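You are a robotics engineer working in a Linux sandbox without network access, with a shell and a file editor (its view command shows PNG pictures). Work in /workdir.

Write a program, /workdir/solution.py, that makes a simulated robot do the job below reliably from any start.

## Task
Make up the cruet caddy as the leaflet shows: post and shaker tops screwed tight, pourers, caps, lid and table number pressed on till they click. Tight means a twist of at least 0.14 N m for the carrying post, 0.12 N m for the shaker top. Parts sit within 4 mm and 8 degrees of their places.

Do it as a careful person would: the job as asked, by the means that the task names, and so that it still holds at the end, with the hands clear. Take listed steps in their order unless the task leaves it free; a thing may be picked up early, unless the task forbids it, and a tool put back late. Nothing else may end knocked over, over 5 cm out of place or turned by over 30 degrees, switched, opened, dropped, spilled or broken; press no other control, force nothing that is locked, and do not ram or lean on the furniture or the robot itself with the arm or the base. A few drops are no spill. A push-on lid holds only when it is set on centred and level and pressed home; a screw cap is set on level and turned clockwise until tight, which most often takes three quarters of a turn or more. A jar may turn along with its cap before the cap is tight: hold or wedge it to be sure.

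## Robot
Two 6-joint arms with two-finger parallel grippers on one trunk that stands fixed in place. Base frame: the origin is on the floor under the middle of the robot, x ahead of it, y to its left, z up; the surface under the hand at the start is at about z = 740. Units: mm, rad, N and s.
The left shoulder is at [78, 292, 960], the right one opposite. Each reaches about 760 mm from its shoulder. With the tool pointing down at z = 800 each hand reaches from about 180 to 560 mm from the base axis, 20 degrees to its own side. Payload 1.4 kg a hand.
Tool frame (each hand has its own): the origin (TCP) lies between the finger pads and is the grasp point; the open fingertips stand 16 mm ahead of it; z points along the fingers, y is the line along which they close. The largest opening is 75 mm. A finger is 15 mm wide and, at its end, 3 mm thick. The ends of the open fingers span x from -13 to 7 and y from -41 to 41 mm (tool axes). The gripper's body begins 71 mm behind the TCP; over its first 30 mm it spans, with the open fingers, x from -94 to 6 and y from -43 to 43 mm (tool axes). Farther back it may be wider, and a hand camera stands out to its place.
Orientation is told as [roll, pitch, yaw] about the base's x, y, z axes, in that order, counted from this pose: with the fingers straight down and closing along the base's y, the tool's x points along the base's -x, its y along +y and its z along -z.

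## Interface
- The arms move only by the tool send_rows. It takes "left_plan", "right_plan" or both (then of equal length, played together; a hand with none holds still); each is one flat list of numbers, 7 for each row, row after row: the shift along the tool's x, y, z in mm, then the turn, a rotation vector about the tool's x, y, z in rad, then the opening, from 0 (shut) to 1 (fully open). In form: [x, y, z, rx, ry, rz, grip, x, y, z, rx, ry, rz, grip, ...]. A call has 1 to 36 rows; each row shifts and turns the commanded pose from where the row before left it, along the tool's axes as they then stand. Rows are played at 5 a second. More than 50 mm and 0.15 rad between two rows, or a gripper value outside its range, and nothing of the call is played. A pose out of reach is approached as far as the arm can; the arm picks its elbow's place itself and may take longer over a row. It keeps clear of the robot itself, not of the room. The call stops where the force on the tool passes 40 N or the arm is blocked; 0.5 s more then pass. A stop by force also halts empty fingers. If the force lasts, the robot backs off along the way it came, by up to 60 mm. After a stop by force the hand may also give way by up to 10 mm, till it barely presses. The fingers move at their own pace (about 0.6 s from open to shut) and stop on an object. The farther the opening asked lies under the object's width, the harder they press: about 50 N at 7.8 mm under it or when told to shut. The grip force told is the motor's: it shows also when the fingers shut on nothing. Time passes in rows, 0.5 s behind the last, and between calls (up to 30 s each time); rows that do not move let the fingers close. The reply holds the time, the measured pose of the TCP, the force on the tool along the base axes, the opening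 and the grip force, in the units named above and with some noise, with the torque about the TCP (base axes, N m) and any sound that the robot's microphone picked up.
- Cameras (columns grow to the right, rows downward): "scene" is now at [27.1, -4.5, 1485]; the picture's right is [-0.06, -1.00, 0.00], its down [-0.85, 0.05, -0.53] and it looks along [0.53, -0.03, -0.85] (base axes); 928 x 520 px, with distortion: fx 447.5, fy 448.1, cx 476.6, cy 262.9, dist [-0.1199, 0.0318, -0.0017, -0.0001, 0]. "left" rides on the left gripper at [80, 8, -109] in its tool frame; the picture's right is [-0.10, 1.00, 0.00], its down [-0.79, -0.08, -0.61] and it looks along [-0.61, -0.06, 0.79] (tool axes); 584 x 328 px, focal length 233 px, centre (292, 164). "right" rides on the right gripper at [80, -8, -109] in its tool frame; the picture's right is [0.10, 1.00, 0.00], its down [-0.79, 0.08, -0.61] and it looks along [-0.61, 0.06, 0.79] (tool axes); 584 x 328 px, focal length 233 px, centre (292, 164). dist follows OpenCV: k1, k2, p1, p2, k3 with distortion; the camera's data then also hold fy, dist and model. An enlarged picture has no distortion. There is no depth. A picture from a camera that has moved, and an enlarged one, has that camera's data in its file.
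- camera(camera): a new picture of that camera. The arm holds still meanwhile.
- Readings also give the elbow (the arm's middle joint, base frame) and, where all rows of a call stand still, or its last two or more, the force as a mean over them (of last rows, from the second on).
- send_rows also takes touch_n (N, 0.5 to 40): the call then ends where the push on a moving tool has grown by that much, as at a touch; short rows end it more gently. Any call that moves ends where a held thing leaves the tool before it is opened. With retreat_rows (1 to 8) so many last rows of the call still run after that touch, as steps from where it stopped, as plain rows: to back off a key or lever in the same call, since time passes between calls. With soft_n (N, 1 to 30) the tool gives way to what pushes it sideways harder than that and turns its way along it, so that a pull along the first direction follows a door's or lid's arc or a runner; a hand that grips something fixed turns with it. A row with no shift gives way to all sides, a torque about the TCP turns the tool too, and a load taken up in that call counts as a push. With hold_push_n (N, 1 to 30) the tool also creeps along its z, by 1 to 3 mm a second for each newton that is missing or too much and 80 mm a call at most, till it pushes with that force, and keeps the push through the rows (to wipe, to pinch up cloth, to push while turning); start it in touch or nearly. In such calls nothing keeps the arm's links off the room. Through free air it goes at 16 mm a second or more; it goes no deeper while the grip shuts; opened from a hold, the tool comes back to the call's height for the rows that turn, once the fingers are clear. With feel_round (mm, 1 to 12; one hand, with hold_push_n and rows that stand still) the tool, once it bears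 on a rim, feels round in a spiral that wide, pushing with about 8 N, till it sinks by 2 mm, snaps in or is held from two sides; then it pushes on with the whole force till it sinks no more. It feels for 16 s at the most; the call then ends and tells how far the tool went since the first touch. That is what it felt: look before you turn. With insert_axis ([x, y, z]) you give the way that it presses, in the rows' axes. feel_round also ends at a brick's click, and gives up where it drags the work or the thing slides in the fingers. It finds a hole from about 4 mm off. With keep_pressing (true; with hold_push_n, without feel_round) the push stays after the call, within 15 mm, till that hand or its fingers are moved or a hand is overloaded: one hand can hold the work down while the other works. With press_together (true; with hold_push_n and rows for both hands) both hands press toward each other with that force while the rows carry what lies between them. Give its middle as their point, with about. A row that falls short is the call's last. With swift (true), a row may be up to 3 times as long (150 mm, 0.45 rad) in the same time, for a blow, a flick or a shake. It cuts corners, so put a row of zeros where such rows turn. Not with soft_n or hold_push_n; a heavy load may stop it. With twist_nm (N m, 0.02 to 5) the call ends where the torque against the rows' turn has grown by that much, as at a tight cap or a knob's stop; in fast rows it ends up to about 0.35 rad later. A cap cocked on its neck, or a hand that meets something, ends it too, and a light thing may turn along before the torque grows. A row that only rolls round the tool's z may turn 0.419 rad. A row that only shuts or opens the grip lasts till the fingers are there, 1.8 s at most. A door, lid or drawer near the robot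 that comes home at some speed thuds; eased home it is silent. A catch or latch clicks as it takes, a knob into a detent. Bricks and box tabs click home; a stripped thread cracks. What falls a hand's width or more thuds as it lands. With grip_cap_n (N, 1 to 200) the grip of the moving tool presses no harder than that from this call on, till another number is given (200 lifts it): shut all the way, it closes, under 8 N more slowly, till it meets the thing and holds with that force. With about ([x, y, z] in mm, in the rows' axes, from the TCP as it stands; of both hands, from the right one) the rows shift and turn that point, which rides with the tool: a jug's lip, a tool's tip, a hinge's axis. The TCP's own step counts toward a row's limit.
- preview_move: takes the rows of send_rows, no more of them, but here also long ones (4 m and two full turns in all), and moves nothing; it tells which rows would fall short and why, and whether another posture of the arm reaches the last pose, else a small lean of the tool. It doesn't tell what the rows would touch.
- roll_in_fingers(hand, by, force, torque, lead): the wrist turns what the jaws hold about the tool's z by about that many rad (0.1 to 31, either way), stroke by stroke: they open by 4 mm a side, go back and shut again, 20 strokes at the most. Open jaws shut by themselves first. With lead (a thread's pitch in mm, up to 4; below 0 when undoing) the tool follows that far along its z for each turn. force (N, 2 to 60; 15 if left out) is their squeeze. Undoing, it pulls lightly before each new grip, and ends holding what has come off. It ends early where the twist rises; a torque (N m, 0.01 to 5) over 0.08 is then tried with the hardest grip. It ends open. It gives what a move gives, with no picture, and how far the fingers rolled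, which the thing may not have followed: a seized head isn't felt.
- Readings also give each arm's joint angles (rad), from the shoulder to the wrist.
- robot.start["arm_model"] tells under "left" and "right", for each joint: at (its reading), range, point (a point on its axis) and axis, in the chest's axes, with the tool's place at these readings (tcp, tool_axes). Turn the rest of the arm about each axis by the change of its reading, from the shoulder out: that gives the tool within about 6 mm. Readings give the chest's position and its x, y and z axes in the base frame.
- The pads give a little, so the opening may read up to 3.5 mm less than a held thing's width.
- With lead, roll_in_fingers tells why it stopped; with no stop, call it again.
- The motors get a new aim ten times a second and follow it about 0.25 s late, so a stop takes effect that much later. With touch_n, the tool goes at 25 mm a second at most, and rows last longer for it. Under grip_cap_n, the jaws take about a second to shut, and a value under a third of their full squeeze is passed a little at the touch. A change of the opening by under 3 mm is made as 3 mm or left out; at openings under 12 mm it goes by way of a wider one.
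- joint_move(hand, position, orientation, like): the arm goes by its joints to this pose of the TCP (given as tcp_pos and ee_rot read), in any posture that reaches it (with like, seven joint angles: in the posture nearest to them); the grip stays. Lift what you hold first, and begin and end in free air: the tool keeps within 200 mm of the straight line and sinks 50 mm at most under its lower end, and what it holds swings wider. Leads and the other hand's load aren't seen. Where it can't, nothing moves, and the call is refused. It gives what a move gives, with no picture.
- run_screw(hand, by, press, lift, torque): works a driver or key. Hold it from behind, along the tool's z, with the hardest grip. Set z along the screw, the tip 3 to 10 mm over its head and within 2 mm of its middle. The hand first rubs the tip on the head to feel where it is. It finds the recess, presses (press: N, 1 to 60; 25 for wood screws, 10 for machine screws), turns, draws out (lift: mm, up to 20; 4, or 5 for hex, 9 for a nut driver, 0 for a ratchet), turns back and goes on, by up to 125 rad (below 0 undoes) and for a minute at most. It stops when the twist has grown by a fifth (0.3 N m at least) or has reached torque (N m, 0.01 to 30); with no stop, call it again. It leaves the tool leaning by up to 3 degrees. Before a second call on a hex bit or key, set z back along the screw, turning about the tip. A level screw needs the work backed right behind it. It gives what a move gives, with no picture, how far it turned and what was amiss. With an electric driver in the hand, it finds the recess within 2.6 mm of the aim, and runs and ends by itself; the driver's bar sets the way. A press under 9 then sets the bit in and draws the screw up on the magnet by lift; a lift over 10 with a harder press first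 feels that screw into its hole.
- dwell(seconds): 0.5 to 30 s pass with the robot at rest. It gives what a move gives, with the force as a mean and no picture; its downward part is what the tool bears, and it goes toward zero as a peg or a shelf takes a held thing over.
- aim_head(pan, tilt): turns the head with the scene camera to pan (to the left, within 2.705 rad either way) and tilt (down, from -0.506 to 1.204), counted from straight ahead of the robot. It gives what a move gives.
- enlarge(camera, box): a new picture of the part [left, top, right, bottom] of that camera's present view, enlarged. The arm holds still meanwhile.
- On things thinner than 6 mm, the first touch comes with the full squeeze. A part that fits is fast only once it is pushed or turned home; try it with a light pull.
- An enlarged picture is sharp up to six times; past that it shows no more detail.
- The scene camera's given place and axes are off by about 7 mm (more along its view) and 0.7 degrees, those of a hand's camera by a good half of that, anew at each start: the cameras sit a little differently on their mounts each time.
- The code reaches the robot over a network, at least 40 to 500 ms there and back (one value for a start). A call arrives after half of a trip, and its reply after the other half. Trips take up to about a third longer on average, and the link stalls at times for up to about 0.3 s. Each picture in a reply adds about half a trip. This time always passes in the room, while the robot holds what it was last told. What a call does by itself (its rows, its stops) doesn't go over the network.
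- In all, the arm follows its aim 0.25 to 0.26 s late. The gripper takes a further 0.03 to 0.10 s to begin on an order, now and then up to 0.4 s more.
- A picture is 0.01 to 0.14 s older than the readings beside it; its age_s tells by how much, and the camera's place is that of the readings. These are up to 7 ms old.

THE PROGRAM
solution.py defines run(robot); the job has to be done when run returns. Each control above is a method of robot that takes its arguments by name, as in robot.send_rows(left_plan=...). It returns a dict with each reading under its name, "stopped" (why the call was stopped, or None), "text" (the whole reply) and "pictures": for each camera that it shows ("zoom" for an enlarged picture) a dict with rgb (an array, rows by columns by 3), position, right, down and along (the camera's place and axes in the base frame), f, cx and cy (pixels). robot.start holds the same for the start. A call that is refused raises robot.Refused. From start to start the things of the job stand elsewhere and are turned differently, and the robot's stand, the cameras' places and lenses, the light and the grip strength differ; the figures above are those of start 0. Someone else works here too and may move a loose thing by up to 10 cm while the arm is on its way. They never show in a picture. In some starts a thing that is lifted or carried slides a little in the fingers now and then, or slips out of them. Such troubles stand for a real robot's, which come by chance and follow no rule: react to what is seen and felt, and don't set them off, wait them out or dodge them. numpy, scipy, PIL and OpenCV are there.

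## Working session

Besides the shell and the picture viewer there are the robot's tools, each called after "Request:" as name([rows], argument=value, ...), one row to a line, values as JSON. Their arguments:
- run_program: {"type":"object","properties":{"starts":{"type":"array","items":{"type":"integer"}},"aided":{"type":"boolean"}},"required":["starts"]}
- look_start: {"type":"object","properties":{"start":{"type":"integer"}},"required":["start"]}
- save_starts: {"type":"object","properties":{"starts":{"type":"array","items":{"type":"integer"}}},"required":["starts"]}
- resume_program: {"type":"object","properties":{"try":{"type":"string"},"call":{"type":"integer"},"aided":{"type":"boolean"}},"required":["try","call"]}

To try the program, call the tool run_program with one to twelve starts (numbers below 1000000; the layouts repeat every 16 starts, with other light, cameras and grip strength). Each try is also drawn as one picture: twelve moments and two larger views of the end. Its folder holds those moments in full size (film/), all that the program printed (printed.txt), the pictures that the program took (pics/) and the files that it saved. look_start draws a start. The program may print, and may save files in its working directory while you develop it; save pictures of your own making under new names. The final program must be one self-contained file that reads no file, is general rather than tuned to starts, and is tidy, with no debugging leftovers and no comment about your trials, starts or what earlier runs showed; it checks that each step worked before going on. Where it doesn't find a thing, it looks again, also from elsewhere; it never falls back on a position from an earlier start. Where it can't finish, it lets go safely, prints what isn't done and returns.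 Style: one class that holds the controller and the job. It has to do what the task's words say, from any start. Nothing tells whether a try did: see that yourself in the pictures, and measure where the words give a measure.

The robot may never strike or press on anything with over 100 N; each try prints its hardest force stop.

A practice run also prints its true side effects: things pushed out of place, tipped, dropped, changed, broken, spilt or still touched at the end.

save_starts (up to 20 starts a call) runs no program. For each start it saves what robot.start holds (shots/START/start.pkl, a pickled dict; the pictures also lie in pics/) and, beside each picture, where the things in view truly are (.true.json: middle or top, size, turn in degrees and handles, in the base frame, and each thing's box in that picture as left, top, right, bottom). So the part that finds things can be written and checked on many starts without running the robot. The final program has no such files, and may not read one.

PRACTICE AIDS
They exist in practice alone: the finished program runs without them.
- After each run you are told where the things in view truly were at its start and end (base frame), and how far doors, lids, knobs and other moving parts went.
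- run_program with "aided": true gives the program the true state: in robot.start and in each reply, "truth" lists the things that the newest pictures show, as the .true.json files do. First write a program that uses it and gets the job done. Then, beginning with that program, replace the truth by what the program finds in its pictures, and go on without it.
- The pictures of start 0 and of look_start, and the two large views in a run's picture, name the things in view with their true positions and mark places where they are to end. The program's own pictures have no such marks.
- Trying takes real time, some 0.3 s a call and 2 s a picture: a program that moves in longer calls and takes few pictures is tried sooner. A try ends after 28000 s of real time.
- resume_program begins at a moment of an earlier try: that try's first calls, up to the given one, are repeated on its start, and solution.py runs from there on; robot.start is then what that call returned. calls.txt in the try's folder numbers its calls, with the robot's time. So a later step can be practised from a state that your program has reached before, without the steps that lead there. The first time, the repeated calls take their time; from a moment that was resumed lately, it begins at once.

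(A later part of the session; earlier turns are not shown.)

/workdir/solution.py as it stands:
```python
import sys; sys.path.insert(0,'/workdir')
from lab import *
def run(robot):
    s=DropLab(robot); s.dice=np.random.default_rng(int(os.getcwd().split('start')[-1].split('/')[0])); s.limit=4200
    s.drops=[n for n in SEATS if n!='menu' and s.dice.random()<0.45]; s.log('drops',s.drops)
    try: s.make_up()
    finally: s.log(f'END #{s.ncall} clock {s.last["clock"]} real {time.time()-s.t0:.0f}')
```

```bash
cd /workdir; cat src/j_skills.py
```

```text
    # ---- Taking and setting down --------------------------------------------------------------

    def hover_near(self, hand, target, points):
        """A roomy pose with a free straight way to the target, from which the points are seen if possible."""
        self.target = target
        ups, backs = np.array(list(product((0, 15, 30, 50, 75, 105, 140, 180), (0, 25, 50, 80)))).T
        hovers = shift(np.outer(ups, Z)) @ target @ shift(np.outer(backs, -Z))
        gaps, need = self.room(hand, hovers), min(self.room(hand, target[None])[0] - 2, 4)
        blockers = [thing for thing in self.things.values() if thing.hand is None]
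        seen = np.array([in_sight(self.hand_view(hand, hover), points, blockers).mean() for hover in hovers])
        costs = way_length(hovers, target) / 100 - 2 * seen + 4 * np.maximum(1 - gaps / 22, 0) + 0.6 * self.unease(hand, hovers)
        for i in np.argsort(costs):
            if gaps[i] > 6 and self.room(hand, straight(hovers[i], target)).min() > need:
                return hovers[i]
        raise Setback(f"no free approach for the {hand} arm")

    def withdraw(self, hand):
        """Backs the hand away from what it has worked on."""
        tool = self.tool(hand)
        try:
            self.glide(hand, self.hover_near(hand, tool, carry(tool, [3 * FINGERTIP * Z])), 10.0)
        except Setback:
            self.edge_away(hand)

    def lost(self, thing, how):
        """The setback when a thing is not met where it was thought to be; a loose part has to be found anew."""
        if thing.name in SEATS and not (thing.hand or thing.base):
            self.forget(thing)
        return Setback(how)

    def reach(self, hand, thing, grasp, opening, point=PINCH):
        """Brings the tool to a pose at a thing, by sight; stops short where the thing has moved."""
        arm, planned = self.arms[hand], thing.pose @ grasp
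        target = lambda: thing.pose @ grasp
        if not thing.hand:
            self.park(OTHER[hand])
        arm.opening = min(opening, FULLY_OPEN)
        marks = carry(thing.pose, thing.shape.rim + unit(thing.shape.rim - thing.shape.middle) * 3)
        self.travel(hand, self.hover_near(hand, planned, marks))
        self.see_landmarks(self.picture(hand), ("block", "stand"))
        if thing.name in self.handled and thing.lead < np.inf:
            self.look_anew(hand, thing)
        for short, margin in ((12, 20), (0, 8)):
            if self.locate(self.close_up(hand, [thing], margin), thing) is False and not (
                    self.look_anew(hand, thing) or self.locate(self.close_up("scene", [thing], margin), thing, (0,))):
                raise self.lost(thing, f"the {thing.name} is not where it was")
            if way_length(planned, target()) > 45:
                return False
            back = self.tool(hand)[:3, 3] - target()[:3, 3]
            self.glide(hand, shift(unit(back) * min(short, np.linalg.norm(back))) @ target(), 6.0 + short / 1.5)
        self.settle(hand, target(), point, 0.9)
        return True

    def grip(self, hand, thing):
        opening = self.arms[hand].opening
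        self.set_opening(hand, 0)
        if not 1.3 < self.arms[hand].width < self.width_at(hand, thing) + 7:
            self.set_opening(hand, opening)
            raise self.lost(thing, f"the fingers missed the {thing.name}")

    def attach(self, hand, thing):
        """Notes that the pads hold a thing and have centred it; too wide an opening tells that it is still askew."""
        tool = self.tool(hand)
        slopes = in_axes(tool).T @ (self.thing_slopes(thing) - lever(tool, thing.pose) @ self.tool_slopes(hand))
        held = inverse(tool) @ thing.pose
        pinch = shift(held[:3, 3] + held[:3, 2] * np.dot(PINCH - held[:3, 3], held[:3, 2]) if is_turned(thing)
                      else PINCH - held[:3, 1] * np.dot(PINCH - held[:3, 3], held[:3, 1]))
        across = unit(Y - held[:3, 2] * held[1, 2]) if is_turned(thing) else held[:3, 1] * np.sign(held[1, 1])
        askew = max(self.arms[hand].width - self.width_at(hand, thing) - 0.5, 0) / 10
        centring = np.r_[-pinch[1, 3] * Y, unit(np.cross(across, Y)) * max(angle_between(across, Y) - askew, 0)]
        thing.hand, thing.base, thing.in_hand = hand, None, nudged(pinch, centring) @ inverse(pinch) @ held
        to_origin = lever(pinch, held)
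        rocking = 0.6 if is_turned(thing) else 1.5
        noise = spread(np.array([0.7, 0.3, 0.7]) + 3 * askew, np.array([rocking, 1.2, rocking]) + 18 * askew)
        self.redefine(thing.name, to_origin @ np.diag([1, 0, 1, 0, 1, 0]) @ lever(held, pinch) @ slopes,
                      to_origin @ noise @ to_origin.T)
        thing.pose, thing.gripped, self.arms[hand].held = self.thing_pose(thing), self.arms[hand].width, thing

    def take(self, thing, move):
        """Picks a thing up and looks how it sits in the fingers."""
        hand = move.hand
        if self.reach(hand, thing, move.pick, girth(thing.shape, move.pick) + 18):
            self.handled.add(thing.name)
            thing.rest = thing.pose
            self.grip(hand, thing)
            self.attach(hand, thing)
            self.glide(hand, shift(26 * Z) @ self.tool(hand), 6.0)
            self.locate(self.close_up(hand, [thing]), thing)

    def shove(self, thing, move):
        """Moves a thing over the table with the shut fingertips: from behind it, or after a dip, pressing on its top."""
        hand, force = move.hand, -5.0 * Z * bool(move.dip)
        if self.reach(hand, thing, move.pick, 0, FINGERTIP * Z):
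            self.handled.add(thing.name)
            for step in -move.dip * Z, move.stroke:
                self.glide(hand, shift(step) @ self.tool(hand), 3.0, force=force)
            thing.pose = shift(move.slide) @ thing.pose
            self.unsettle(thing, 8)
            self.glide(hand, shift(10 * Z - 6 * unit(move.slide) * (not move.dip)) @ self.tool(hand), 6.0)
            self.withdraw(hand)
            if not self.locate(self.close_up(hand, [thing], 40), thing):
                self.forget(thing)

    def drag(self, block, slide):
        """Draws the empty block over the table by its stud."""
        stud, (grasps, _, costs) = shift(self.seats["post"].place * [1, 1, 0]), pressing_poses(BLOCK_TOP + 2.5)
        ends = shift([0 * slide, slide]) @ block.pose @ stud
        hand, index, spin = self.best_contact(block, ends, grasps, costs, np.full(len(grasps), 26.0))
        if self.reach(hand, block, stud @ spin @ grasps[index], 26.0):
            self.grip(hand, block)
            start = self.tool(hand)
            self.glide(hand, shift(slide) @ start, 4.0)
            self.ease(hand)
            block.pose = shift((self.tool(hand) - start)[:3, 3] * [1, 1, 0]) @ block.pose
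            self.jostle(block, spread([4, 4, 0], [0, 0, 5]))
            self.set_opening(hand, 26.0)
            self.withdraw(hand)
        self.take_stock(["block"])

    def hand_over(self, thing, move):
        """Holds the load out and has the other hand take it."""
        giver, taker = move.hand, OTHER[move.hand]
        self.travel(giver, move.goal @ move.grasp)
        self.see_landmarks(self.picture(giver))
        self.locate(self.close_up(giver, [thing]), thing, (1, 4, 12))
        if self.reach(taker, thing, move.onward, girth(thing.shape, move.onward) + 18):
            self.grip(taker, thing)
            self.attach(taker, thing)
            self.arms[giver].held = None
            self.set_opening(giver, self.arms[giver].width + 22)
            self.withdraw(giver)
            self.locate(self.close_up(taker, [thing]), thing, (1, 4, 12))
        self.park(OTHER[thing.hand])

    def let_go(self, hand, pose, noise, base=None):
        """Opens the fingers, notes the load at rest and backs away."""
        arm = self.arms[hand]
        thing, arm.held = arm.held, None
        self.ease(hand)
        self.set_opening(hand, arm.width + 11)
        self.put(thing.name, pose, noise, base)
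        self.withdraw(hand)

    def put_down(self, thing, goal):
        """Sets the load down on the table."""
        hand = thing.hand
        above = lambda gap: shift(gap * Z) @ goal @ inverse(thing.in_hand)
        self.travel(hand, self.hover_near(hand, above(20), goal[None, :3, 3]))
        self.see_landmarks(self.picture(hand))
        self.locate(self.close_up(hand, [thing]), thing, (1, 4, 12))
        self.glide(hand, above(20))
        self.glide(hand, above(6), 6.0)
        self.lower(hand, above(-9), PINCH, 0)
        pose = shift((thing.pose[:3, 3] - goal[:3, 3]) * [1, 1, 0]) @ goal
        self.let_go(hand, pose, spread([2, 2, 0.1], [0.05, 0.05, 3]))

    # ---- Fitting ------------------------------------------------------------------------------

    def look_at_fit(self, thing, base, cameras, sizes):
        """Corrects the poses of a load and of what it is to sit on; tells how many of the cameras saw both."""
        self.see_landmarks(self.picture(thing.hand))
        seen, both = [], 0
        for camera in cameras:
            if camera == OTHER[thing.hand]:
                self.see_landmarks(self.picture(camera))
            view = self.close_up(camera, [thing] if base.name == "block" else [thing, base], 15 if base.name == "block" else 8)
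            seen.append(self.locate(view, base, (0, 3)))
            both += bool(self.locate(view, thing, sizes) and seen[-1])
        if False in seen and True not in seen:
            raise Setback(f"the {base.name} is not where it was")
        return both

    def witness(self, thing, base):
        """Brings the free hand's camera to where it sees a load and its place from the side, if it can."""
        hand, foot = OTHER[thing.hand], thing.pose[:3, 3]
        ray = unit(foot - self.whole_view(thing.hand).pose[:3, 3])
        blockers = [other for other in self.blockers(self.cameras[hand]) if other.name != hand + " fingers"]

        def worth(tool):
            view = self.hand_view(hand, tool)
            sight = foot - view.pose[:3, 3]
            shares = [len(contour(view, part, blockers, 1.0)[0]) / (len(contour(view, part, (), 1.0)[0]) + 20) for part in (thing, base)]
            return np.prod(shares) * np.linalg.norm(np.cross(unit(sight), ray)) / (np.linalg.norm(sight) + 200)

        tools = np.concatenate([self.viewpoints(hand, foot, distances, 45)[:30] for distances in ((100, 250), (250, 420))])
        try:
            if len(tools):
                self.travel(hand, max(tools, key=worth))
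        except Setback as setback:
            print(setback)
        self.hand = thing.hand

    def hook_in(self, thing, rim):
        """Dips one corner of a flat load, which is over its slot's rim, slides it to the slot's end and levels it."""
        hand, half = thing.hand, thing.shape.rim[:, 0].max()

        def tool(end, lean, inset, height):
            return (shift(height * Z) @ rim @ shift(end * (half - inset) * X) @ turn(Y, end * lean) @ shift(-end * half * X)
                    @ inverse(thing.in_hand))

        obstacles = [other for other in self.things.values() if other is not thing]
        choices = list(product((-1, 1), (0.17, 0.11, 0.0)))
        costs = self.pose_costs(hand, np.array([tool(*choice, 4, -8) for choice in choices]), thing.gripped, obstacles, 12.0)
        end, lean = choices[(np.minimum(costs, 99) - 40 * np.array(choices)[:, 1]).argmin()]
        inset, depth, corner = 24 * lean, 60 * lean, carry(thing.in_hand, end * half * X)
        self.glide(hand, tool(end, lean, inset, 4), 6.0)
        self.settle(hand, tool(end, lean, inset, 3.5), corner)
        if self.lower(hand, tool(end, lean, inset, -depth), corner, 5) > 2.5:
            return False
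        at_end, level = tool(end, lean, -8 * lean, -depth), tool(end, 0, -4 * lean, -0.7 * depth)
        reply = self.follow(hand, np.concatenate([straight(self.tool(hand), at_end), straight(at_end, level)]), 3.0)
        return reply[hand + "_force"][2] < 13

    def sink(self, thing, home):
        """Lowers the load from just over its rim, with a light push where it sticks; tells how far it stays up."""
        hand, entry, foot = thing.hand, self.seats[thing.name].entry, thing.in_hand[:3, 3]
        above = lambda gap: shift(gap * Z) @ home @ inverse(thing.in_hand)
        if is_turned(thing):
            self.settle(hand, above(entry + 3.5), foot)
        elif not self.hook_in(thing, shift(entry * Z) @ home):
            return entry
        for steered in (5 * is_turned(thing), 0, 0):
            left = self.lower(hand, above(-2), foot, steered) - 2
            if self.clicked or left < min(entry - 4, 4):
                break
            self.press(hand, foot, 6)
            if left + step_between(thing.pose, home)[2] < 1.5:
                break
        return left

    def insert(self, thing, goal):
        """Brings the load over its place and lowers it, trying round about till it goes in."""
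        hand, seat = thing.hand, self.seats[thing.name]
        base, cameras = self.things[seat.base], [hand, "scene"]
        place = inverse(base.pose) @ goal
        above = lambda gap: shift((seat.entry + gap) * Z) @ base.pose @ place @ inverse(thing.in_hand)
        marks = carry(goal, sunflower(8, 25, 35) + (seat.entry + 3) * Z)
        self.travel(hand, self.hover_near(hand, above(14), marks))
        self.look_at_fit(thing, base, cameras, (1, 4, 12))
        self.glide(hand, above(14))
        for count, (along, across) in enumerate(PECKS[:max(len(PECKS) - 3 * len(self.shunned), 4)]):
            self.glide(hand, above(5), 6.0)
            self.settle(hand, above(5), thing.in_hand[:3, 3], 1.5)
            if (self.look_at_fit(thing, base, cameras, (0.5, 4, 12)) < 2 or count) and len(cameras) == 2:
                self.witness(thing, base)
                cameras.append(OTHER[hand])
                self.look_at_fit(thing, base, cameras[::-1], (0.5, 4, 12))
            doubtful = thing.pose[:3, 3] - self.whole_view(hand).pose[:3, 3] if is_turned(thing) else goal[:3, 1]
            doubtful = unit(doubtful * [1, 1, 0])
            left = self.sink(thing, shift(along * doubtful + across * np.cross(Z, doubtful)) @ base.pose @ place)
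            if self.clicked or is_turned(thing) and left < min(seat.entry - 4, 4):
                return
            self.ease(hand)
            if left < seat.entry - 2:
                self.jostle(self.things["block"], BLOCK_SLIDE)
                self.look_at_fit(thing, base, cameras, (2, 5, 12))
                off = self.offset(thing)
                if off[2, 3] < min(0.45 * seat.entry, 7) and angle_between(off[:3, 2], Z) < 10 * DEG:
                    return
            self.glide(hand, shift(max(above(5)[2, 3] - self.tool(hand)[2, 3], 5) * Z) @ self.tool(hand), 4.0)
            self.jostle(self.things["block"], BLOCK_SLIDE)
        raise Setback(f"the {thing.name} does not go in")

    def set_in_place(self, thing, goal):
        """Puts the load in its place, and presses it home if the grip can."""
        hand, seat = thing.hand, self.seats[thing.name]
        place = inverse(self.things[seat.base].pose) @ goal
        seat.turned, seat.tight, self.clicked = 0.0, False, False
        self.insert(thing, goal)
        if thing.kind in PRESSES and not self.clicked:
            self.press(hand, thing.in_hand[:3, 3], PRESSES[thing.kind][0])
        self.jostle(self.things["block"], BLOCK_SLIDE)
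        self.let_go(hand, self.things[seat.base].pose @ place, spread([0.8, 0.8, 1.0], 1.5), seat.base)

    def offset(self, thing):
        """A part's pose as told from its seat."""
        return inverse(self.seat_pose(thing.name, self.things)) @ thing.pose

    def sits(self, thing):
        off, lowest = self.offset(thing), -THREADS.get(thing.kind, (0, 0))[1] - 4
        return np.hypot(*off[:2, 3]) < 5 and lowest < off[2, 3] < 5 and angle_between(off[:3, 2], Z) < 9 * DEG

    def inspect(self, thing):
        """Checks by sight, from up to three sides, that a part sits in its place; if not, it is a loose part again."""
        seen = []
        for side in range(3):
            if side:
                points = carry(thing.pose, thing.shape.rim + 5 * unit(thing.shape.rim - thing.shape.middle))
                self.go_to_see(points, np.ones(len(points)), (60, 200))
            self.see_landmarks(self.picture(self.hand))
            seen += [self.locate(self.close_up(camera, [thing], 15), thing, (0, 4, 12)) for camera in (self.hand, "scene")]
            if True in seen[-2:] and self.sits(thing):
                return
        if False in seen and True not in seen:
            self.forget(thing)
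        elif not self.sits(thing):
            thing.base = None
        if not self.is_seated(thing.name):
            raise Setback(f"the {thing.name} does not sit in its place")

    def press_home(self, thing, gripped):
        """Presses a part that sits loose till it clicks: with the fingertips, or gripped anew."""
        if gripped:
            grasps, costs = standing_grasps(thing.kind)
            points, openings = np.tile(PINCH, (len(grasps), 1)), girth(thing.shape, grasps) + 12
        else:
            grasps, points, costs = pressing_poses(PRESSES[thing.kind][1])
            openings = np.full(len(grasps), PRESSES[thing.kind][2])
        hand, index, spin = self.best_contact(thing, thing.pose[None], grasps, costs, openings)
        grasp, point, opening = spin @ grasps[index], points[index], openings[index]
        if not self.reach(hand, thing, shift((0 if gripped else 4) * Z) @ grasp, opening, point):
            raise Setback(f"the {thing.name} has moved")
        if gripped:
            self.grip(hand, thing)
        else:
            self.lower(hand, shift(-8 * Z) @ thing.pose @ grasp, point, 3)
        self.press(hand, point, 32)
        self.ease(hand)
        self.set_opening(hand, opening)
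        self.jostle(self.things["block"], BLOCK_SLIDE)
        self.withdraw(hand)
```

```bash
cd /workdir; cat src/l_survey.py src/m_job.py src/z_run.py
```

```text
    # ---- Searching ----------------------------------------------------------------------------

    def missing(self, names=KINDS):
        return [name for name in names if name not in self.things]

    def forget(self, thing):
        for part in self.stack_on(thing):
            del self.things[part.name]

    def has_room(self, thing):
        """Whether a thing could be there, or would stand in another."""
        balls = shape_balls(thing.shape)
        others = [other for other in self.things.values() if other.name != thing.name and other.hand is None]
        return gap_to(others, carry(thing.pose, balls[:, :3])[None], balls[:, 3])[0] > -min(thing.shape.radius / 3, 8)

    def detect(self, view, name, spots, cell):
        """Looks for a thing on the table round the spots, and notes it if it is found."""
        kind, blockers, best = KINDS[name], self.blockers(view), Record(worth=0.5 if name.startswith("pourer") else 0.58)
        size = 3 + SHAPES[kind].radius / 20
        noise = spread([size, size, 0.1], [0.05, 0.05, 6])
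        ways = RESTS.get(kind, ())[-1:] or (STANDING,)
        if len(SHAPES[kind].cones) and name in self.handled:
            ways = (STANDING, LYING, INVERTED)[:2 + (SHAPES[kind].height < 35)]
        for way in ways:
            model = Record(name=name, kind=kind, shape=SHAPES[kind], pose=resting(kind, way))
            for pose in candidates(view, model, spots, cell, blockers):
                found = self.sight(view, self.put(name, pose, noise))
                del self.things[name]
                if found and found.seen >= 20 and self.has_room(found):
                    found.worth, found.start = likeness(view, found, blockers), pose
                    best = found if found.worth > best.worth else best
        if hasattr(best, "start"):
            self.put(name, best.start, noise).lead = 0.0 if len(ways) > 1 or kind == "cap" else np.inf
            self.accept(view, best)

    def scan(self, view, spots, cell, names=KINDS):
        """Looks in a view for all that is missing; the post is in its stand at first, the menu in its holder."""
        seen = tones_at(view, (spots[:, None] + sunflower(12, 0, cell / 2)).reshape(-1, 3), self.blockers(view))
        if len(seen) < 12:
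            return
        view.table = np.median(seen, axis=0)
        for name in self.missing(names):
            partner, place = PARTNERS.get(name, (None, None))
            if partner in self.things and not self.handled & {name, partner}:
                thing = self.put(name, self.things[partner].pose @ shift(place), spread([0.8, 0.8, 0.3], 0.7), partner)
                if name == "holder":
                    thing.base, self.things[partner].base = None, name
                self.locate(view, thing, (0,))
            elif not partner or self.handled & {name, partner}:
                self.detect(view, name, spots, cell)

    def scan_table(self, names=KINDS):
        view = self.overview(3, 340)
        self.scan(view, table_grid(100), 100, names)
        return view

    def scan_block(self, view, names):
        """Looks for parts that may have come to lie on the block."""
        for name in self.missing(names):
            if name in self.handled and "block" in self.things and hasattr(view, "table"):
                spots = np.array(list(product((-90, -30, 30, 90), (-55, 0, 55), (BLOCK_TOP,))))
                self.detect(view, name, carry(self.things["block"].pose, spots), 60)

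    def look_anew(self, hand, thing):
        """Looks from near by how a loose part rests, whatever was thought of it; tells whether it is found."""
        if thing.name not in SEATS or thing.hand or thing.base:
            return False
        view, doubt = self.close_up(hand, [thing], 55), self.doubt.copy()
        self.handled.add(thing.name)
        del self.things[thing.name]
        self.scan(view, carry(thing.pose, [thing.shape.middle]) * [1, 1, 0] + TABLE * Z, 70, [thing.name])
        self.scan_block(view, [thing.name])
        found, self.things[thing.name] = self.things.get(thing.name), thing
        if found:
            vars(thing).update(vars(found))
        else:
            self.doubt = doubt
        return bool(found)

    def search(self, view, wanted):
        """Looks for the wanted things with the hands' cameras, first where the head's view shows least."""
        heights = [SHAPES[KINDS[name]].height + BLOCK_TOP * (name in self.handled) for name in self.missing()]
        self.floor = TABLE + min(max(heights, default=0), 150)
        self.scan_block(view, wanted)
        things, points = list(self.things.values()), table_grid(25)
        reach = np.min([np.linalg.norm((points - arm_base(side))[:, :2], axis=1) for side in SIDES.values()], 0)
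        points = points[(reach < 740) & (gap_to(things, points[:, None] + 8 * Z, 0.0) > 3)
                        & (np.abs(points[:, 1] - np.mean(self.span)) < np.ptp(self.span) / 2 + 120)
                        & in_sight(view, points, [thing for thing in things if thing.name == "leaflet"])]
        needs = np.where(in_sight(view, points + 8 * Z, self.blockers(view)), 0.1, 1.0)
        neighbours = np.linalg.norm(points[:, None] - points, axis=-1) < 110
        for _ in range(24):
            if not self.missing(wanted):
                break
            near = np.flatnonzero(neighbours[(neighbours @ needs).argmax()])
            seen = near[self.go_to_see(points[near] + 8 * Z, needs[near], (110, 330))]
            needs[near] *= 0.6
            if len(seen):
                self.see_landmarks(self.picture(self.hand), ("block", "stand", "menu", "napkins", "oil", "vinegar"))
                view = self.picture(self.hand, np.concatenate([points[seen] - 20 * X, points[seen] + 60 * Z]), 3.0)
                self.scan(view, np.unique(np.round(points[seen] / 50), axis=0) * [50, 50, 0] + TABLE * Z, 55)
                self.scan_block(view, wanted)
                needs[seen] *= 0.1

    def survey(self):
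        """Clears the head's view, finds the things and gets to know the arms."""
        for hand, side in SIDES.items():
            self.follow(hand, swing(side, self.tool(hand), parked_tool(side)), 40.0)
        self.call("aim_head", pan=0.0, tilt=0.92)
        self.cameras["scene"] = self.picture("scene")
        view = self.scan_table()
        if self.missing():
            view = self.scan_table()
        across = [thing.pose[1, 3] for thing in self.things.values()] or [0.0]
        self.span = min(across), max(across)
        self.search(view, ["block"])
        if "block" in self.things:
            for hand in SIDES:
                self.calibrate(hand)
            self.search(view, KINDS)
        self.floor = TABLE

    def take_stock(self, wanted):
        """With the hands parked, checks where the loose things are, and looks for any that are gone."""
        for hand in SIDES:
            self.park(hand)
        view, gone = self.overview(2, 90), {}
        for thing in list(self.things.values()):
            if thing.name not in self.things or thing.hand or thing.name in SEATS and self.is_seated(thing.name):
                continue
            if thing.name not in wanted and self.is_unmoved(view, thing):
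                continue
            sizes = (1, 4, 12, 40) if thing.name == "block" else (1, 4, 12)
            if self.locate(self.close_up("scene", [thing], 40), thing, sizes) is False:
                gone.update({part.name: part for part in self.stack_on(thing)})
                self.forget(thing)
                thing.base = None
        if gone or self.missing(wanted):
            view = self.scan_table([name for name in KINDS if name not in gone or not gone[name].base])
            for name, thing in gone.items():
                if thing.base in self.things and name not in self.things:
                    self.put(name, self.things[thing.base].pose @ inverse(gone[thing.base].pose) @ thing.pose,
                             spread(1, 1), thing.base)
                elif name not in self.things and name not in wanted:
                    self.put(name, thing.pose, spread([5, 5, 0.1], [0.05, 0.05, 5]))
            self.search(view, wanted)
            self.floor = TABLE

    # ---- The job ------------------------------------------------------------------------------

    def bring(self, name, plan):
        """Moves a part as the plan says, step by step, till it is in its place or the plan is content."""
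        for count in range(12):
            if count == 0 or name not in self.things or not self.things[name].hand:
                self.take_stock([name])
            if name not in self.things and name in self.handled and self.seats[name].base in self.things:
                return self.inspect(self.put(name, self.seat_pose(name, self.things), spread(2, 3), self.seats[name].base))
            if name not in self.things:
                raise Setback(f"the {name} is not to be found")
            thing, move = self.things[name], plan(name)
            if move is None:
                return
            if move.cost > 200:
                raise Setback(f"no hand can bring the {name} to its place")
            if move.to == "shove":
                self.shove(thing, move)
            elif not thing.hand:
                self.take(thing, move)
            elif move.to == "hand":
                self.hand_over(thing, move)
            elif move.to == "table":
                self.put_down(thing, move.goal)
            else:
                return self.set_in_place(thing, move.goal)
        raise Setback(f"the {name} did not get to its place")

    def unload(self, thing):
        """Sets the load down on a free spot, or else where it came from."""
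        move = self.best_stopover(thing, self.holds(thing, self.things), self.things)
        self.put_down(thing, move.goal if move.cost < np.inf else thing.rest)

    def recover(self, keep_load=False):
        """Takes the push off, lets go of what needn't be held and parks both hands."""
        self.floor = TABLE
        for hand, arm in [*self.arms.items()] * 3:
            try:
                if arm.held or not self.is_parked(hand):
                    self.ease(hand)
                    if arm.held and not keep_load:
                        self.unload(arm.held)
                    if not arm.held and arm.opening < arm.width:
                        self.set_opening(hand, arm.width + 11)
                    self.park(hand)
            except (Setback, self.robot.Refused) as setback:
                print(setback)

    def is_fast(self, name):
        kind = KINDS[name]
        return self.seats[name].tight if kind in THREADS else self.clicked or kind not in PRESSES

    def mount(self, name):
        """Does all for one part, trying again in another way after a setback."""
        self.clicked, self.shunned, presses, hand = False, [], 0, self.hand
        for count in range(10):
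            try:
                self.target = None
                if count in (3, 7) and not self.arms[hand].held:
                    self.take_stock(["block"])
                    self.calibrate(hand)
                if not self.is_seated(name):
                    self.bring(name, self.next_move)
                elif not self.is_fast(name) and KINDS[name] in THREADS:
                    self.screw(self.things[name])
                elif not self.is_fast(name):
                    presses += 1
                    self.press_home(self.things[name], gripped=presses % 3 == 0)
                self.inspect(self.things[name])
                if self.is_fast(name):
                    self.seats[name].done = True
                    return
            except (Setback, self.robot.Refused) as setback:
                print(f"{name}: {setback}")
                hand = self.hand
                if self.target is not None:
                    self.shunned.append(self.target)
                self.recover(keep_load=len(self.shunned) % 2 == 1 or RESTS.get(KINDS[name]) == ())
                if self.is_seated(name):
                    self.attempt(self.inspect, self.things[name])
        self.recover()

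    def attempt(self, step, *arguments):
        """Takes a step and tells whether it worked; if not, it says why and recovers."""
        try:
            step(*arguments)
            return True
        except (Setback, self.robot.Refused) as setback:
            print(setback)
            self.recover()
            return False

    def clear_corners(self):
        """Moves the empty block, and parts that the filled caddy would shut in, so that the hands get at everything."""
        block = self.things["block"]
        slide = self.best_drag(block) if len(self.stack_on(block)) == 1 else None
        if slide is not None:
            self.attempt(self.drag, block, slide)
        for name in self.seats:
            for _ in range(3):
                if name not in self.things or not self.early_move(name) or self.attempt(self.bring, name, self.early_move):
                    break

    def work_through(self):
        """Takes the leaflet's steps in their order, as far as each part gets to its place."""
        for step in STEPS:
            for name in self.arrange([name for name in step if not self.seats[name].done]):
                self.mount(name)
                if not self.is_seated(name):
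                    return

    def review(self):
        """Looks whether all that was done still holds."""
        self.attempt(self.take_stock, ["block"])
        for name, seat in self.seats.items():
            thing = self.things.get(name)
            if seat.done and thing and self.locate(self.close_up("scene", [thing], 15), thing, (0, 3)) is False:
                self.attempt(self.inspect, thing)
            seat.done = seat.done and self.is_seated(name)
            self.recover()

    def make_up(self):
        for _ in range(3):
            if self.attempt(self.survey):
                break
        undone = list(self.seats)
        for _ in range(2):
            if undone and "block" in self.things:
                self.clear_corners()
                self.work_through()
                self.recover()
                self.review()
                undone = [name for name, seat in self.seats.items() if not seat.done]
        print("Not done: " + ", ".join(undone) if undone else "The caddy is made up.")
def run(robot):
    CruetCaddy(robot).make_up()
```

```bash
cd /workdir; cat lab.py; cat lg.sh res.sh; cat tmp/t.py; ls runs/052_start82 | head; ./lg.sh 052_82 'top 1' | head -60
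```

```text
from lay import *
import os,functools,traceback,builtins
def quiet(x): return np.array2string(np.asarray(x,float),precision=1,suppress_small=True,separator=' ',max_line_width=200).replace('  ',' ').replace('[ ','[')
def tilt(T): return round(np.degrees(np.arccos(np.clip(-T[2,2],-1,1))))
class Lab(CruetCaddy):
    """logs to log.txt (lines starting with '.' are fits), states to st/N.pkl, checkpoints to ck/NAME.pkl"""
    def __init__(s,robot):
        super().__init__(robot); s.ncall=0; s.begin(robot)
    def begin(s,robot):
        s.robot=robot; s.last=robot.start; s.t0=time.time(); os.makedirs('st',exist_ok=True); os.makedirs('ck',exist_ok=True); open('log.txt','w')
    def log(s,*a):
        with open('log.txt','a') as f: print(*a,file=f)
    def call(s,control,**k):
        r=super().call(control,**k); s.last={**s.last,**r}; s.ncall+=1; assert time.time()-s.t0<getattr(s,"limit",3000)
        if r.get('stopped') and 'amount asked' not in r['stopped']: s.log(f'  #{s.ncall} STOP',r['stopped'][:150])
        if r.get('heard'): s.log(f'  #{s.ncall} heard',r['heard'])
        return r
    def state(s): return {k:v for k,v in s.__dict__.items() if k not in('robot','last','t0')}
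    def picture(s,camera,points=None,most=6.0):
        v=super().picture(camera,points,most)
        if not os.environ.get('MOCK'):
            d=s.state(); d.update(view=changed(v,rgb=cv2.imencode('.jpg',v.rgb.astype(np.uint8),[1,97,cv2.IMWRITE_JPEG_SAMPLING_FACTOR,0x111111])[1],levels={}),truth=s.last.get('truth'),doubt=s.doubt.astype(np.float32),
                cameras={c:changed(x,rgb=None,levels={}) for c,x in s.cameras.items()}); pickle.dump(d,open(f'st/{s.ncall}.pkl','wb'))
        return v
    def overview(s,*a):
        v=super().overview(*a); d=s.state(); d.update(view=changed(v,rgb=cv2.imencode('.jpg',v.rgb.astype(np.uint8),[1,97,cv2.IMWRITE_JPEG_SAMPLING_FACTOR,0x111111])[1],levels={}),truth=s.last.get('truth'),cameras={c:changed(x,rgb=None,levels={}) for c,x in s.cameras.items()})
        pickle.dump(d,open(f'st/{s.ncall}.pkl','wb')); return v
    def accept(s,view,f):
        d=step_between(s.thing_pose(f),f.pose); s.log(f'. #{s.ncall} {view.camera[0]} {f.name}: n{f.seen} sup {f.support:.2f} sur {f.surprise:.0f} size {getattr(f,"size","-")} d{quiet(d*[1,1,1,57,57,57])}'); super().accept(view,f)
    def locate(s,view,thing,sizes=(0,3,12)):
        p=thing.pose; r=super().locate(view,thing,sizes); d=way_length(p,thing.pose)
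        if r is False: f=s.sight(view,thing); s.log(f'  #{s.ncall} {view.camera[0]} NOT SEEN {thing.name}',f and f'n{f.seen} sup {f.support:.2f} sur {f.surprise:.0f}')
        elif r is None: s.log(f'. #{s.ncall} {view.camera[0]} hidden {thing.name}')
        elif d>20: s.log(f'  #{s.ncall} {view.camera[0]} MOVED {thing.name}',quiet(step_between(p,thing.pose)*[1,1,1,57,57,57]))
        return r
    def weigh_ends(s,view,t): a=t.lead; p=t.pose; super().weigh_ends(view,t); s.log(f'. #{s.ncall} {view.camera[0]} lead {t.name} {a:.2f}->{t.lead:.2f}','FLIP'*bool(p[:3,2]@t.pose[:3,2]<0))
    def tru(s,name):
        if name not in s.things: return ''
        t=s.things[name]; m=carry(t.pose,t.shape.height/2*Z)
        C=[x for x in s.last.get('truth') or [] if KIND.get(x['name'])==t.kind]
        if not C: return ''
        x=min(C,key=lambda x:np.linalg.norm(m-x['centre'])); return f"true-est{quiet(x['centre']-m)} tilt {x['tilt']}"
    def rel(s,t): o=inverse(s.seat_pose(t.name,s.things))@t.pose; return f'off{quiet(o[:3,3])} {np.degrees(np.arccos(min(o[2,2],1))):.0f}deg'
    def scan(s,view,spots,cell,names=KINDS):
        a=s.missing(); super().scan(view,spots,cell,names); s.log(f'  #{s.ncall} scan {view.camera}: found',[n for n in a if n in s.things] if len(a)<12 else 'most','missing',s.missing())
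    def detect(s,view,name,spots,cell):
        super().detect(view,name,spots,cell); t=s.things.get(name)
        if t and name in s.handled: s.log(f'  #{s.ncall} {view.camera[0]} detected {name}',quiet(carry(t.pose,t.shape.middle)),'axis',quiet(t.pose[:3,2]),s.tru(name))
    def best_move(s,name,scene):
        m=super().best_move(name,scene)
        if scene is s.things: s.log(f'  #{s.ncall} move {name} cost {m.cost:.1f}',m.cost<np.inf and f"{m.hand} {m.to} {(quiet(m.goal[:2,3])+'SLI'[way_of(m.goal)])*(m.to!='place')}",'' if m.cost==np.inf or m.pick is None else f'from{quiet(scene[name].pose[:2,3])} tilt {tilt(scene[name].pose@m.pick)} z{carry(m.pick,PINCH)[2]:.0f}')
        return m
    def best_shove(s,t):
        m=super().best_shove(t); s.log(f'  #{s.ncall} shove? {t.name} at{quiet(t.pose[:2,3])} cost {m.cost:.1f}',m.cost<np.inf and f'{m.hand} by{quiet(m.slide)} dip {m.dip} z{carry(t.pose@m.pick,16*Z)[2]-740:.0f} tilt {tilt(t.pose@m.pick)}'); return m
    def look_round(s,h): r=super().look_round(h); s.log(f'  #{s.ncall} looked round {h} {r}'); return r
    def best_drag(s,b): d=super().best_drag(b); s.log(f'  #{s.ncall} drag',d is not None and quiet(d)); return d
    def drag(s,b,d): a=b.pose; super().drag(b,d); s.log(f'  #{s.ncall} dragged',quiet(step_between(a,s.things['block'].pose)*[1,1,1,57,57,57]))
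    def early_move(s,n):
        m=super().early_move(n); m and s.log(f'  #{s.ncall} early {n} {m.to} {m.cost:.1f}',m.to=='table' and quiet(m.goal[:2,3])); return m
    def clear_corners(s):
        if getattr(s,'passed',0) or any(x.done for x in s.seats.values()): return
        if not os.environ.get('MOCK'): s.call('dwell',seconds=.5); pickle.dump(s.state(),open(f'ck/corners.pkl','wb'))
        s.log(f'== corners #{s.ncall}'); super().clear_corners()
    def grip(s,h,t):
        try: super().grip(h,t)
        finally: t.name in SEATS and s.is_seated(t.name) and s.arms[h].width>1.3 or s.log(f'  #{s.ncall} grip w{s.arms[h].width}')
    def lower(s,h,target,point,steered):
        r=super().lower(h,target,point,steered); t=s.arms[h].held; s.log(f'  #{s.ncall} lowered left {r:.1f} F{s.last[h+"_force"]}',s.rel(t) if t and steered else '',f'tilt {tilt(s.tool(h))}'); return r
    def bear(s,h,rest,point,force):
        r=super().bear(h,rest,point,force); s.peak=max(getattr(s,'peak',0),r[h+'_force'][2]); return r
    def press(s,h,point,most):
        s.peak=0; a=s.tool(h); super().press(h,point,most); s.log(f'  #{s.ncall} pressed {most}: peak {s.peak} went{quiet(carry(s.tool(h),point)-carry(a,point))}')
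    def twist(s,t,arc,force,torque,pace):
        r=super().twist(t,arc,force,torque,pace); s.log(f'  #{s.ncall} twist {torque} f{np.linalg.norm(force):.0f} to {np.degrees(s.seats[t.name].turned):.0f}','TIGHT'*r,f'M{s.last[arc.hand+"_torque"][2]} F{s.last[arc.hand+"_force"]}'); return r
    def witness(s,t,b):
        super().witness(t,b); h=OTHER[t.hand]; e=s.whole_view(h).pose[:3,3]; p=t.pose[:3,3]
        s.log(f'  #{s.ncall} witness at {np.linalg.norm(p-e):.0f} angle {np.degrees(angle_between(p-e,p-s.whole_view(t.hand).pose[:3,3])):.0f}')
    def hook_in(s,t,rim): r=super().hook_in(t,rim); s.log(f'  #{s.ncall} hooked {r} F{s.last[t.hand+"_force"]}',s.rel(t)); return r
    def best_arc(s,t):
        a=super().best_arc(t); s.log(f'  #{s.ncall} arc {a.hand} {np.degrees(a.start-a.end):.0f}deg tilt {tilt(a.grasp)}'); return a
    def inspect(s,t):
        try: super().inspect(t)
        finally: s.log(f'  #{s.ncall} inspected',t.name,s.seats[t.name].base in s.things and s.rel(t),s.tru(t.name))
    def recover(s,keep_load=False): e=sys.exc_info()[1]; e and s.log(f'  #{s.ncall} RECOVER',e); super().recover(keep_load)
    def work_through(s):
        if getattr(s,'passed',0): return
        s.passed=1
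        for step in STEPS:
            for name in s.arrange([n for n in step if not s.seats[n].done]):
                if s.seats[name].base=='block' or s.is_seated(s.seats[name].base): s.mount(name)
        s.log(f'== review #{s.ncall}')
    def mount(s,name):
        if not os.environ.get('MOCK'): s.call('dwell',seconds=.5); pickle.dump(s.state(),open(f'ck/{name}.pkl','wb'))
        s.log(f'== {name} #{s.ncall} clock {s.last["clock"]:.0f} real {time.time()-s.t0:.0f}'); super().mount(name); s.seats[name].done or s.log('  FAILED',name); s.fails=getattr(s,'fails',0)+(not s.seats[name].done); assert s.fails<3
    @classmethod
    def resume(cls,robot,run,name):
        s=object.__new__(cls); s.__dict__.update(pickle.load(open(rundir(run)+f'/ck/{name}.pkl','rb'))); reshape(s); s.begin(robot); s.survey=lambda:None; s.passed=0; s.state=lambda:{k:v for k,v in Lab.state(s).items() if k not in('survey','state')}; return s
def reshape(s):
    s.corrected=getattr(s,'corrected',np.zeros(len(s.doubt)))
    for t in s.things.values(): t.shape=SHAPES[t.kind]; t.gripped=getattr(t,'gripped',0)
def rundir(run):
    a,*b=run.split('_'); return glob.glob(f'/workdir/runs/{a}_start{b[0] if b else "*"}')[0]
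def load(run,n):
    d=pickle.load(open(rundir(run)+f'/st/{n}.pkl','rb')); s=object.__new__(CruetCaddy); s.__dict__.update(d); s.doubt=s.doubt.astype(float); reshape(s); v=s.view; v.rgb=cv2.imdecode(v.rgb,1).astype(np.float32); return s,v
def over(i):
    d=pickle.load(open(glob.glob(f'/workdir/runs/*_start{i}/over.pkl')[-1],'rb')); v=d['view']; v.rgb=v.rgb.astype(np.float32); v.levels={}
    s=object.__new__(CruetCaddy); from mock import Mock; s.__init__(Mock(i%16)); s.arms=d['arms']; s.cameras['scene']=d['cam']
    T=truth(i%16); T.update({n:t for n,t in from_truth(d['truth'] or []).items() if ' ' not in n or n not in T}); return s,v,T
def revive(robot,run,n):
    s=load(run,n)[0]; s.__class__=Lab; del s.view,s.truth; s.passed=0; s.begin(robot); return s
class DropLab(Lab):
    """lets the named parts fall early in their first transport, to exercise the recovery"""
    def follow(s,hand,way,pace,*a,**k):
        arm=s.arms[hand]
        if arm.held and arm.held.name in s.drops and np.ndim(pace):
            s.drops.remove(arm.held.name); far=np.cumsum(way_length(way[:-1],way[1:])); n=max(2,min(int(np.searchsorted(far,s.dice.uniform(20,130))),len(way)-1))
            super().follow(hand,way[:n+1],pace[:n]); s.log(f'  #{s.ncall} LET FALL {arm.held.name} from',quiet(carry(arm.held.pose,arm.held.shape.middle)),'axis',quiet(arm.held.pose[:3,2]))
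            s.set_opening(hand,arm.width+12); s.set_opening(hand,0); return
        return super().follow(hand,way,pace,*a,**k)
# lg.sh RUN_START [PART]: log of a try, or of one part
f=$(ls -d /workdir/runs/${1%_*}_start${1#*_})/log.txt
if [ -n "$2" ]; then awk -v p="== $2" 'index($0,"== ")==1{on=(index($0,p)==1)} on' "$f"; else cat "$f"; fi | if [ -n "$FITS" ]; then cat; else grep -v '^\.'; fi | sed 's/^  //' | cut -c1-140
# res.sh RUN_START 'part' 'part,part' : solution.py resumes at that part's checkpoint and mounts the listed parts (all if empty)
cat > /workdir/solution.py <<EOT
import sys; sys.path.insert(0,'/workdir')
from lab import *
def run(robot):
    s=Lab.resume(robot,'$1','$2')
    try:
        if '$3':
            for n in '$3'.split(','): s.mount(n)
            s.recover()
        else: s.make_up()
    finally: s.log(f'END #{s.ncall} clock {s.last["clock"]} real {time.time()-s.t0:.0f}')
EOT
grep "^== $2 " /workdir/runs/${1%_*}_start${1#*_}/log.txt
from lab import *
import glob
N=sorted(int(f.split('/')[-1][:-4]) for f in glob.glob('runs/052_start82/st/*.pkl'))
for n in N:
    if 1259<n<1350:
        s,v=load('052_82',n); a=s.arms['left']; P=posture(1,a.reading)
        print(n,v.camera[0],quiet(a.reading[:3,3]),'a-r',quiet(step_between(a.reading,a.aim)*[1,1,1,57,57,57]),'q',quiet(P.angles*57.3),round(P.stretch),'w',a.width,'room',round(float(s.room('left',s.tool('left')[None])[0]),1))
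calls.txt
ck
film
film.png
log.txt
printed.txt
solution.py
st
== top 1 #1218 clock 1699 real 2215
#1224 move top 1 cost 3.5 left place  from[664.8 205.4] tilt 48 z13
#1233 grip w34.2
#1235 move top 1 cost 1.5 left place  
#1253 lowered left 2.9 F[-4.0, 2.6, 11.2] off[-0.9 -1.7 -0.7] 1deg tilt 48
#1259 inspected top 1 off[-0.6 0.1 -0. ] 0deg true-est[10.4 -3. -0.4] tilt 0
#1259 arc left 165deg tilt 48
#1273 twist 0.2 f12 to 36  M0.05 F[-1.9, -1.5, 15.2]
#1289 twist 0.2 f12 to 16 TIGHT M0.06 F[5.8, -2.2, 8.1]
#1303 twist 0.2 f12 to 16  M0.01 F[-1.6, 1.0, 3.2]
#1316 RECOVER the fingers missed the top 1
#1327 s NOT SEEN top 1 n193 sup 0.22 sur 0
#1328 inspected top 1 off[-0.6 0.1 -0.1] 0deg true-est[51.7 35.1 -6.6] tilt 0
#1328 RECOVER the left arm did not get where it was going
#1334 arc left 175deg tilt 48
#1335 RECOVER the left arm did not get where it was going
#1347 s NOT SEEN top 1 n195 sup 0.21 sur 1
#1348 inspected top 1 off[-0.6 0.1 -0.1] 0deg true-est[51.7 35.1 -6.6] tilt 0
#1348 RECOVER the left arm did not get where it was going
#1355 RECOVER the left arm did not get where it was going
#1364 s NOT SEEN top 1 n194 sup 0.20 sur 1
#1365 inspected top 1 off[-0.6 0.1 -0.1] 0deg true-est[51.7 35.1 -6.6] tilt 0
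#1365 RECOVER the left arm did not get where it was going
#1371 arc left 175deg tilt 48
#1373 RECOVER the left arm did not get where it was going
#1384 s NOT SEEN top 1 n195 sup 0.22 sur 0
#1385 inspected top 1 off[-0.6 0.1 -0.1] 0deg true-est[51.7 35.1 -6.6] tilt 0
#1385 RECOVER the left arm did not get where it was going
#1391 arc left 170deg tilt 48
#1392 RECOVER the left arm did not get where it was going
#1403 s NOT SEEN top 1 n194 sup 0.21 sur 1
#1404 inspected top 1 off[-0.6 0.1 -0.1] 0deg true-est[51.7 35.1 -6.6] tilt 0
#1404 RECOVER the left arm did not get where it was going
#1410 arc left 115deg tilt 40
#1411 RECOVER the left arm did not get where it was going
#1422 s NOT SEEN top 1 n194 sup 0.21 sur 2
#1423 inspected top 1 off[-0.6 0.1 -0.1] 0deg true-est[51.7 35.1 -6.6] tilt 0
#1423 RECOVER the left arm did not get where it was going
#1430 RECOVER the left arm did not get where it was going
#1439 s NOT SEEN top 1 n195 sup 0.22 sur 0
#1440 inspected top 1 off[-0.6 0.1 -0.1] 0deg true-est[51.7 35.1 -6.6] tilt 0
#1440 RECOVER the left arm did not get where it was going
#1446 arc left 40deg tilt 15
#1447 RECOVER the left arm did not get where it was going
#1458 s NOT SEEN top 1 n194 sup 0.21 sur 1
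#1459 inspected top 1 off[-0.6 0.1 -0.1] 0deg true-est[51.7 35.1 -6.6] tilt 0
#1459 RECOVER the left arm did not get where it was going
#1465 arc left 40deg tilt 30
#1467 RECOVER the left arm did not get where it was going
#1478 s NOT SEEN top 1 n194 sup 0.22 sur 0
#1479 inspected top 1 off[-0.6 0.1 -0.1] 0deg true-est[51.7 35.1 -6.6] tilt 0
#1479 RECOVER the left arm did not get where it was going
FAILED top 1
```

```bash
cd /workdir; ./py tmp/t.py | cut -c1-170; sed -n '1258,1292p' runs/052_start82/calls.txt | cut -c1-200
```

```text
1261 l [329.3 186.7 852.5] a-r [1.7 0.4 0.2 -0.1 -0.3 0.5] q [12.9 -10. 154.6 -5.8 66.9 -21.4] 173 w 45.0 room 22.0
1262 l [329.3 186.7 852.5] a-r [1.7 0.4 0.3 -0.1 -0.3 0.5] q [12.9 -10. 154.6 -5.8 66.9 -21.4] 173 w 45.0 room 22.0
1264 l [337.4 176.7 830.5] a-r [1.5 0.7 -1.2 -0.1 -0.1 0.4] q [14.9 -2. 155. -14.5 68.3 -19.6] 172 w 45.0 room 3.1
1269 l [345.7 169.3 827.6] a-r [-0.3 -0.8 -1.4 -0.1 0.4 0.3] q [41.8 25.2 116.5 49. 137.3 102.1] 322 w 45.0 room 4.5
1270 l [345.7 169.3 827.7] a-r [-0.3 -0.8 -1.5 -0.1 0.4 0.3] q [41.8 25.2 116.5 49. 137.3 102. ] 322 w 45.0 room 4.6
1278 l [346.3 203.2 810.6] a-r [-23.8 -8.6  3.5 -7.2 -9.1 -49.8] q [31.4 36.9 102.3 68.5 126.1 117.7] 370 w 45.0 room -6.3
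1279 l [346.3 203.2 810.6] a-r [-23.8 -8.6  3.5 -7.2 -9.1 -49.8] q [31.4 36.9 102.3 68.5 126.1 117.7] 370 w 45.0 room -6.3
1293 l [383.6 228.6 820.6] a-r [1.1 -0.5 0.1 0.2 -0.1 -0.3] q [17.4 50.9 75.8 89.2 113. 115.2] 442 w 45.4 room -24.7
1294 l [383.6 228.6 820.6] a-r [1.2 -0.5 0.1 0.2 -0.1 -0.3] q [17.4 50.9 75.8 89.2 113. 115.2] 442 w 45.4 room -24.7
1308 l [383.4 228.8 820.2] a-r [0.9 -0.5 0.2 0.1 -0.1 -0.3] q [17.3 50.9 75.9 89.1 113. 115.2] 442 w 45.4 room -24.5
1309 l [383.4 228.8 820.2] a-r [0.9 -0.5 0.2 0.1 -0.1 -0.3] q [17.3 50.9 75.9 89.1 113. 115.2] 442 w 45.4 room -24.5
1325 l [383.3 228.8 819.5] a-r [0.4 -1.2 1.2 -0.1 0. -0.3] q [17.3 51.1 75.8 89.2 113. 115.3] 442 w 67.3 room -24.6
1326 l [383.3 228.8 819.5] a-r [0.4 -1.2 1.2 -0.1 0. -0.3] q [17.3 51.1 75.8 89.2 113. 115.3] 442 w 67.3 room -24.6
1327 s [383.3 228.8 819.5] a-r [0.4 -1.2 1.2 -0.1 0. -0.3] q [17.3 51.1 75.8 89.2 113. 115.3] 442 w 67.3 room -24.6
1345 l [383.4 228.6 819. ] a-r [0.5 -0.8 -0.4 -0.4 -0.1 -0.2] q [17.3 51.1 75.8 89.1 113. 115.3] 442 w 67.3 room -24.7
1346 l [383.4 228.6 819. ] a-r [0.6 -0.8 -0.4 -0.4 -0.1 -0.2] q [17.3 51.1 75.8 89.1 113. 115.3] 442 w 67.3 room -24.7
1347 s [383.4 228.6 819. ] a-r [0.6 -0.8 -0.4 -0.4 -0.1 -0.2] q [17.3 51.1 75.8 89.1 113. 115.3] 442 w 67.3 room -24.7
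1258 1753.4 s enlarge
1259 1753.8 s enlarge
1260 1756.8 s send_rows
1261 1757.0 s camera
1262 1757.3 s enlarge
1263 1759.2 s send_rows
1264 1759.3 s enlarge
1265 1761.4 s send_rows
1266 1762.2 s send_rows
1267 1763.1 s send_rows
1268 1767.3 s send_rows
1269 1767.5 s camera
1270 1767.7 s enlarge
1271 1769.8 s send_rows
1272 1771.5 s send_rows
1273 1773.7 s send_rows
1274 1778.4 s send_rows
1275 1783.6 s send_rows
1276 1784.7 s send_rows
1277 1785.6 s send_rows
1278 1785.7 s camera
1279 1786.0 s enlarge
1280 1787.1 s send_rows
1281 1787.9 s send_rows
1282 1788.8 s send_rows
1283 1789.6 s send_rows
1284 1790.5 s send_rows
1285 1791.6 s send_rows
1286 1796.0 s send_rows
1287 1798.3 s send_rows
1288 1799.2 s send_rows
1289 1800.3 s dwell
1290 1801.2 s send_rows
1291 1802.2 s send_rows
1292 1803.1 s send_rows
```

```bash
cd /workdir; cat > solution.py <<'EOT'
def run(robot):
    print({k:v for k,v in robot.start.items() if k not in('pictures','truth','arm_model')})
EOT
```

```text
(no output)
```

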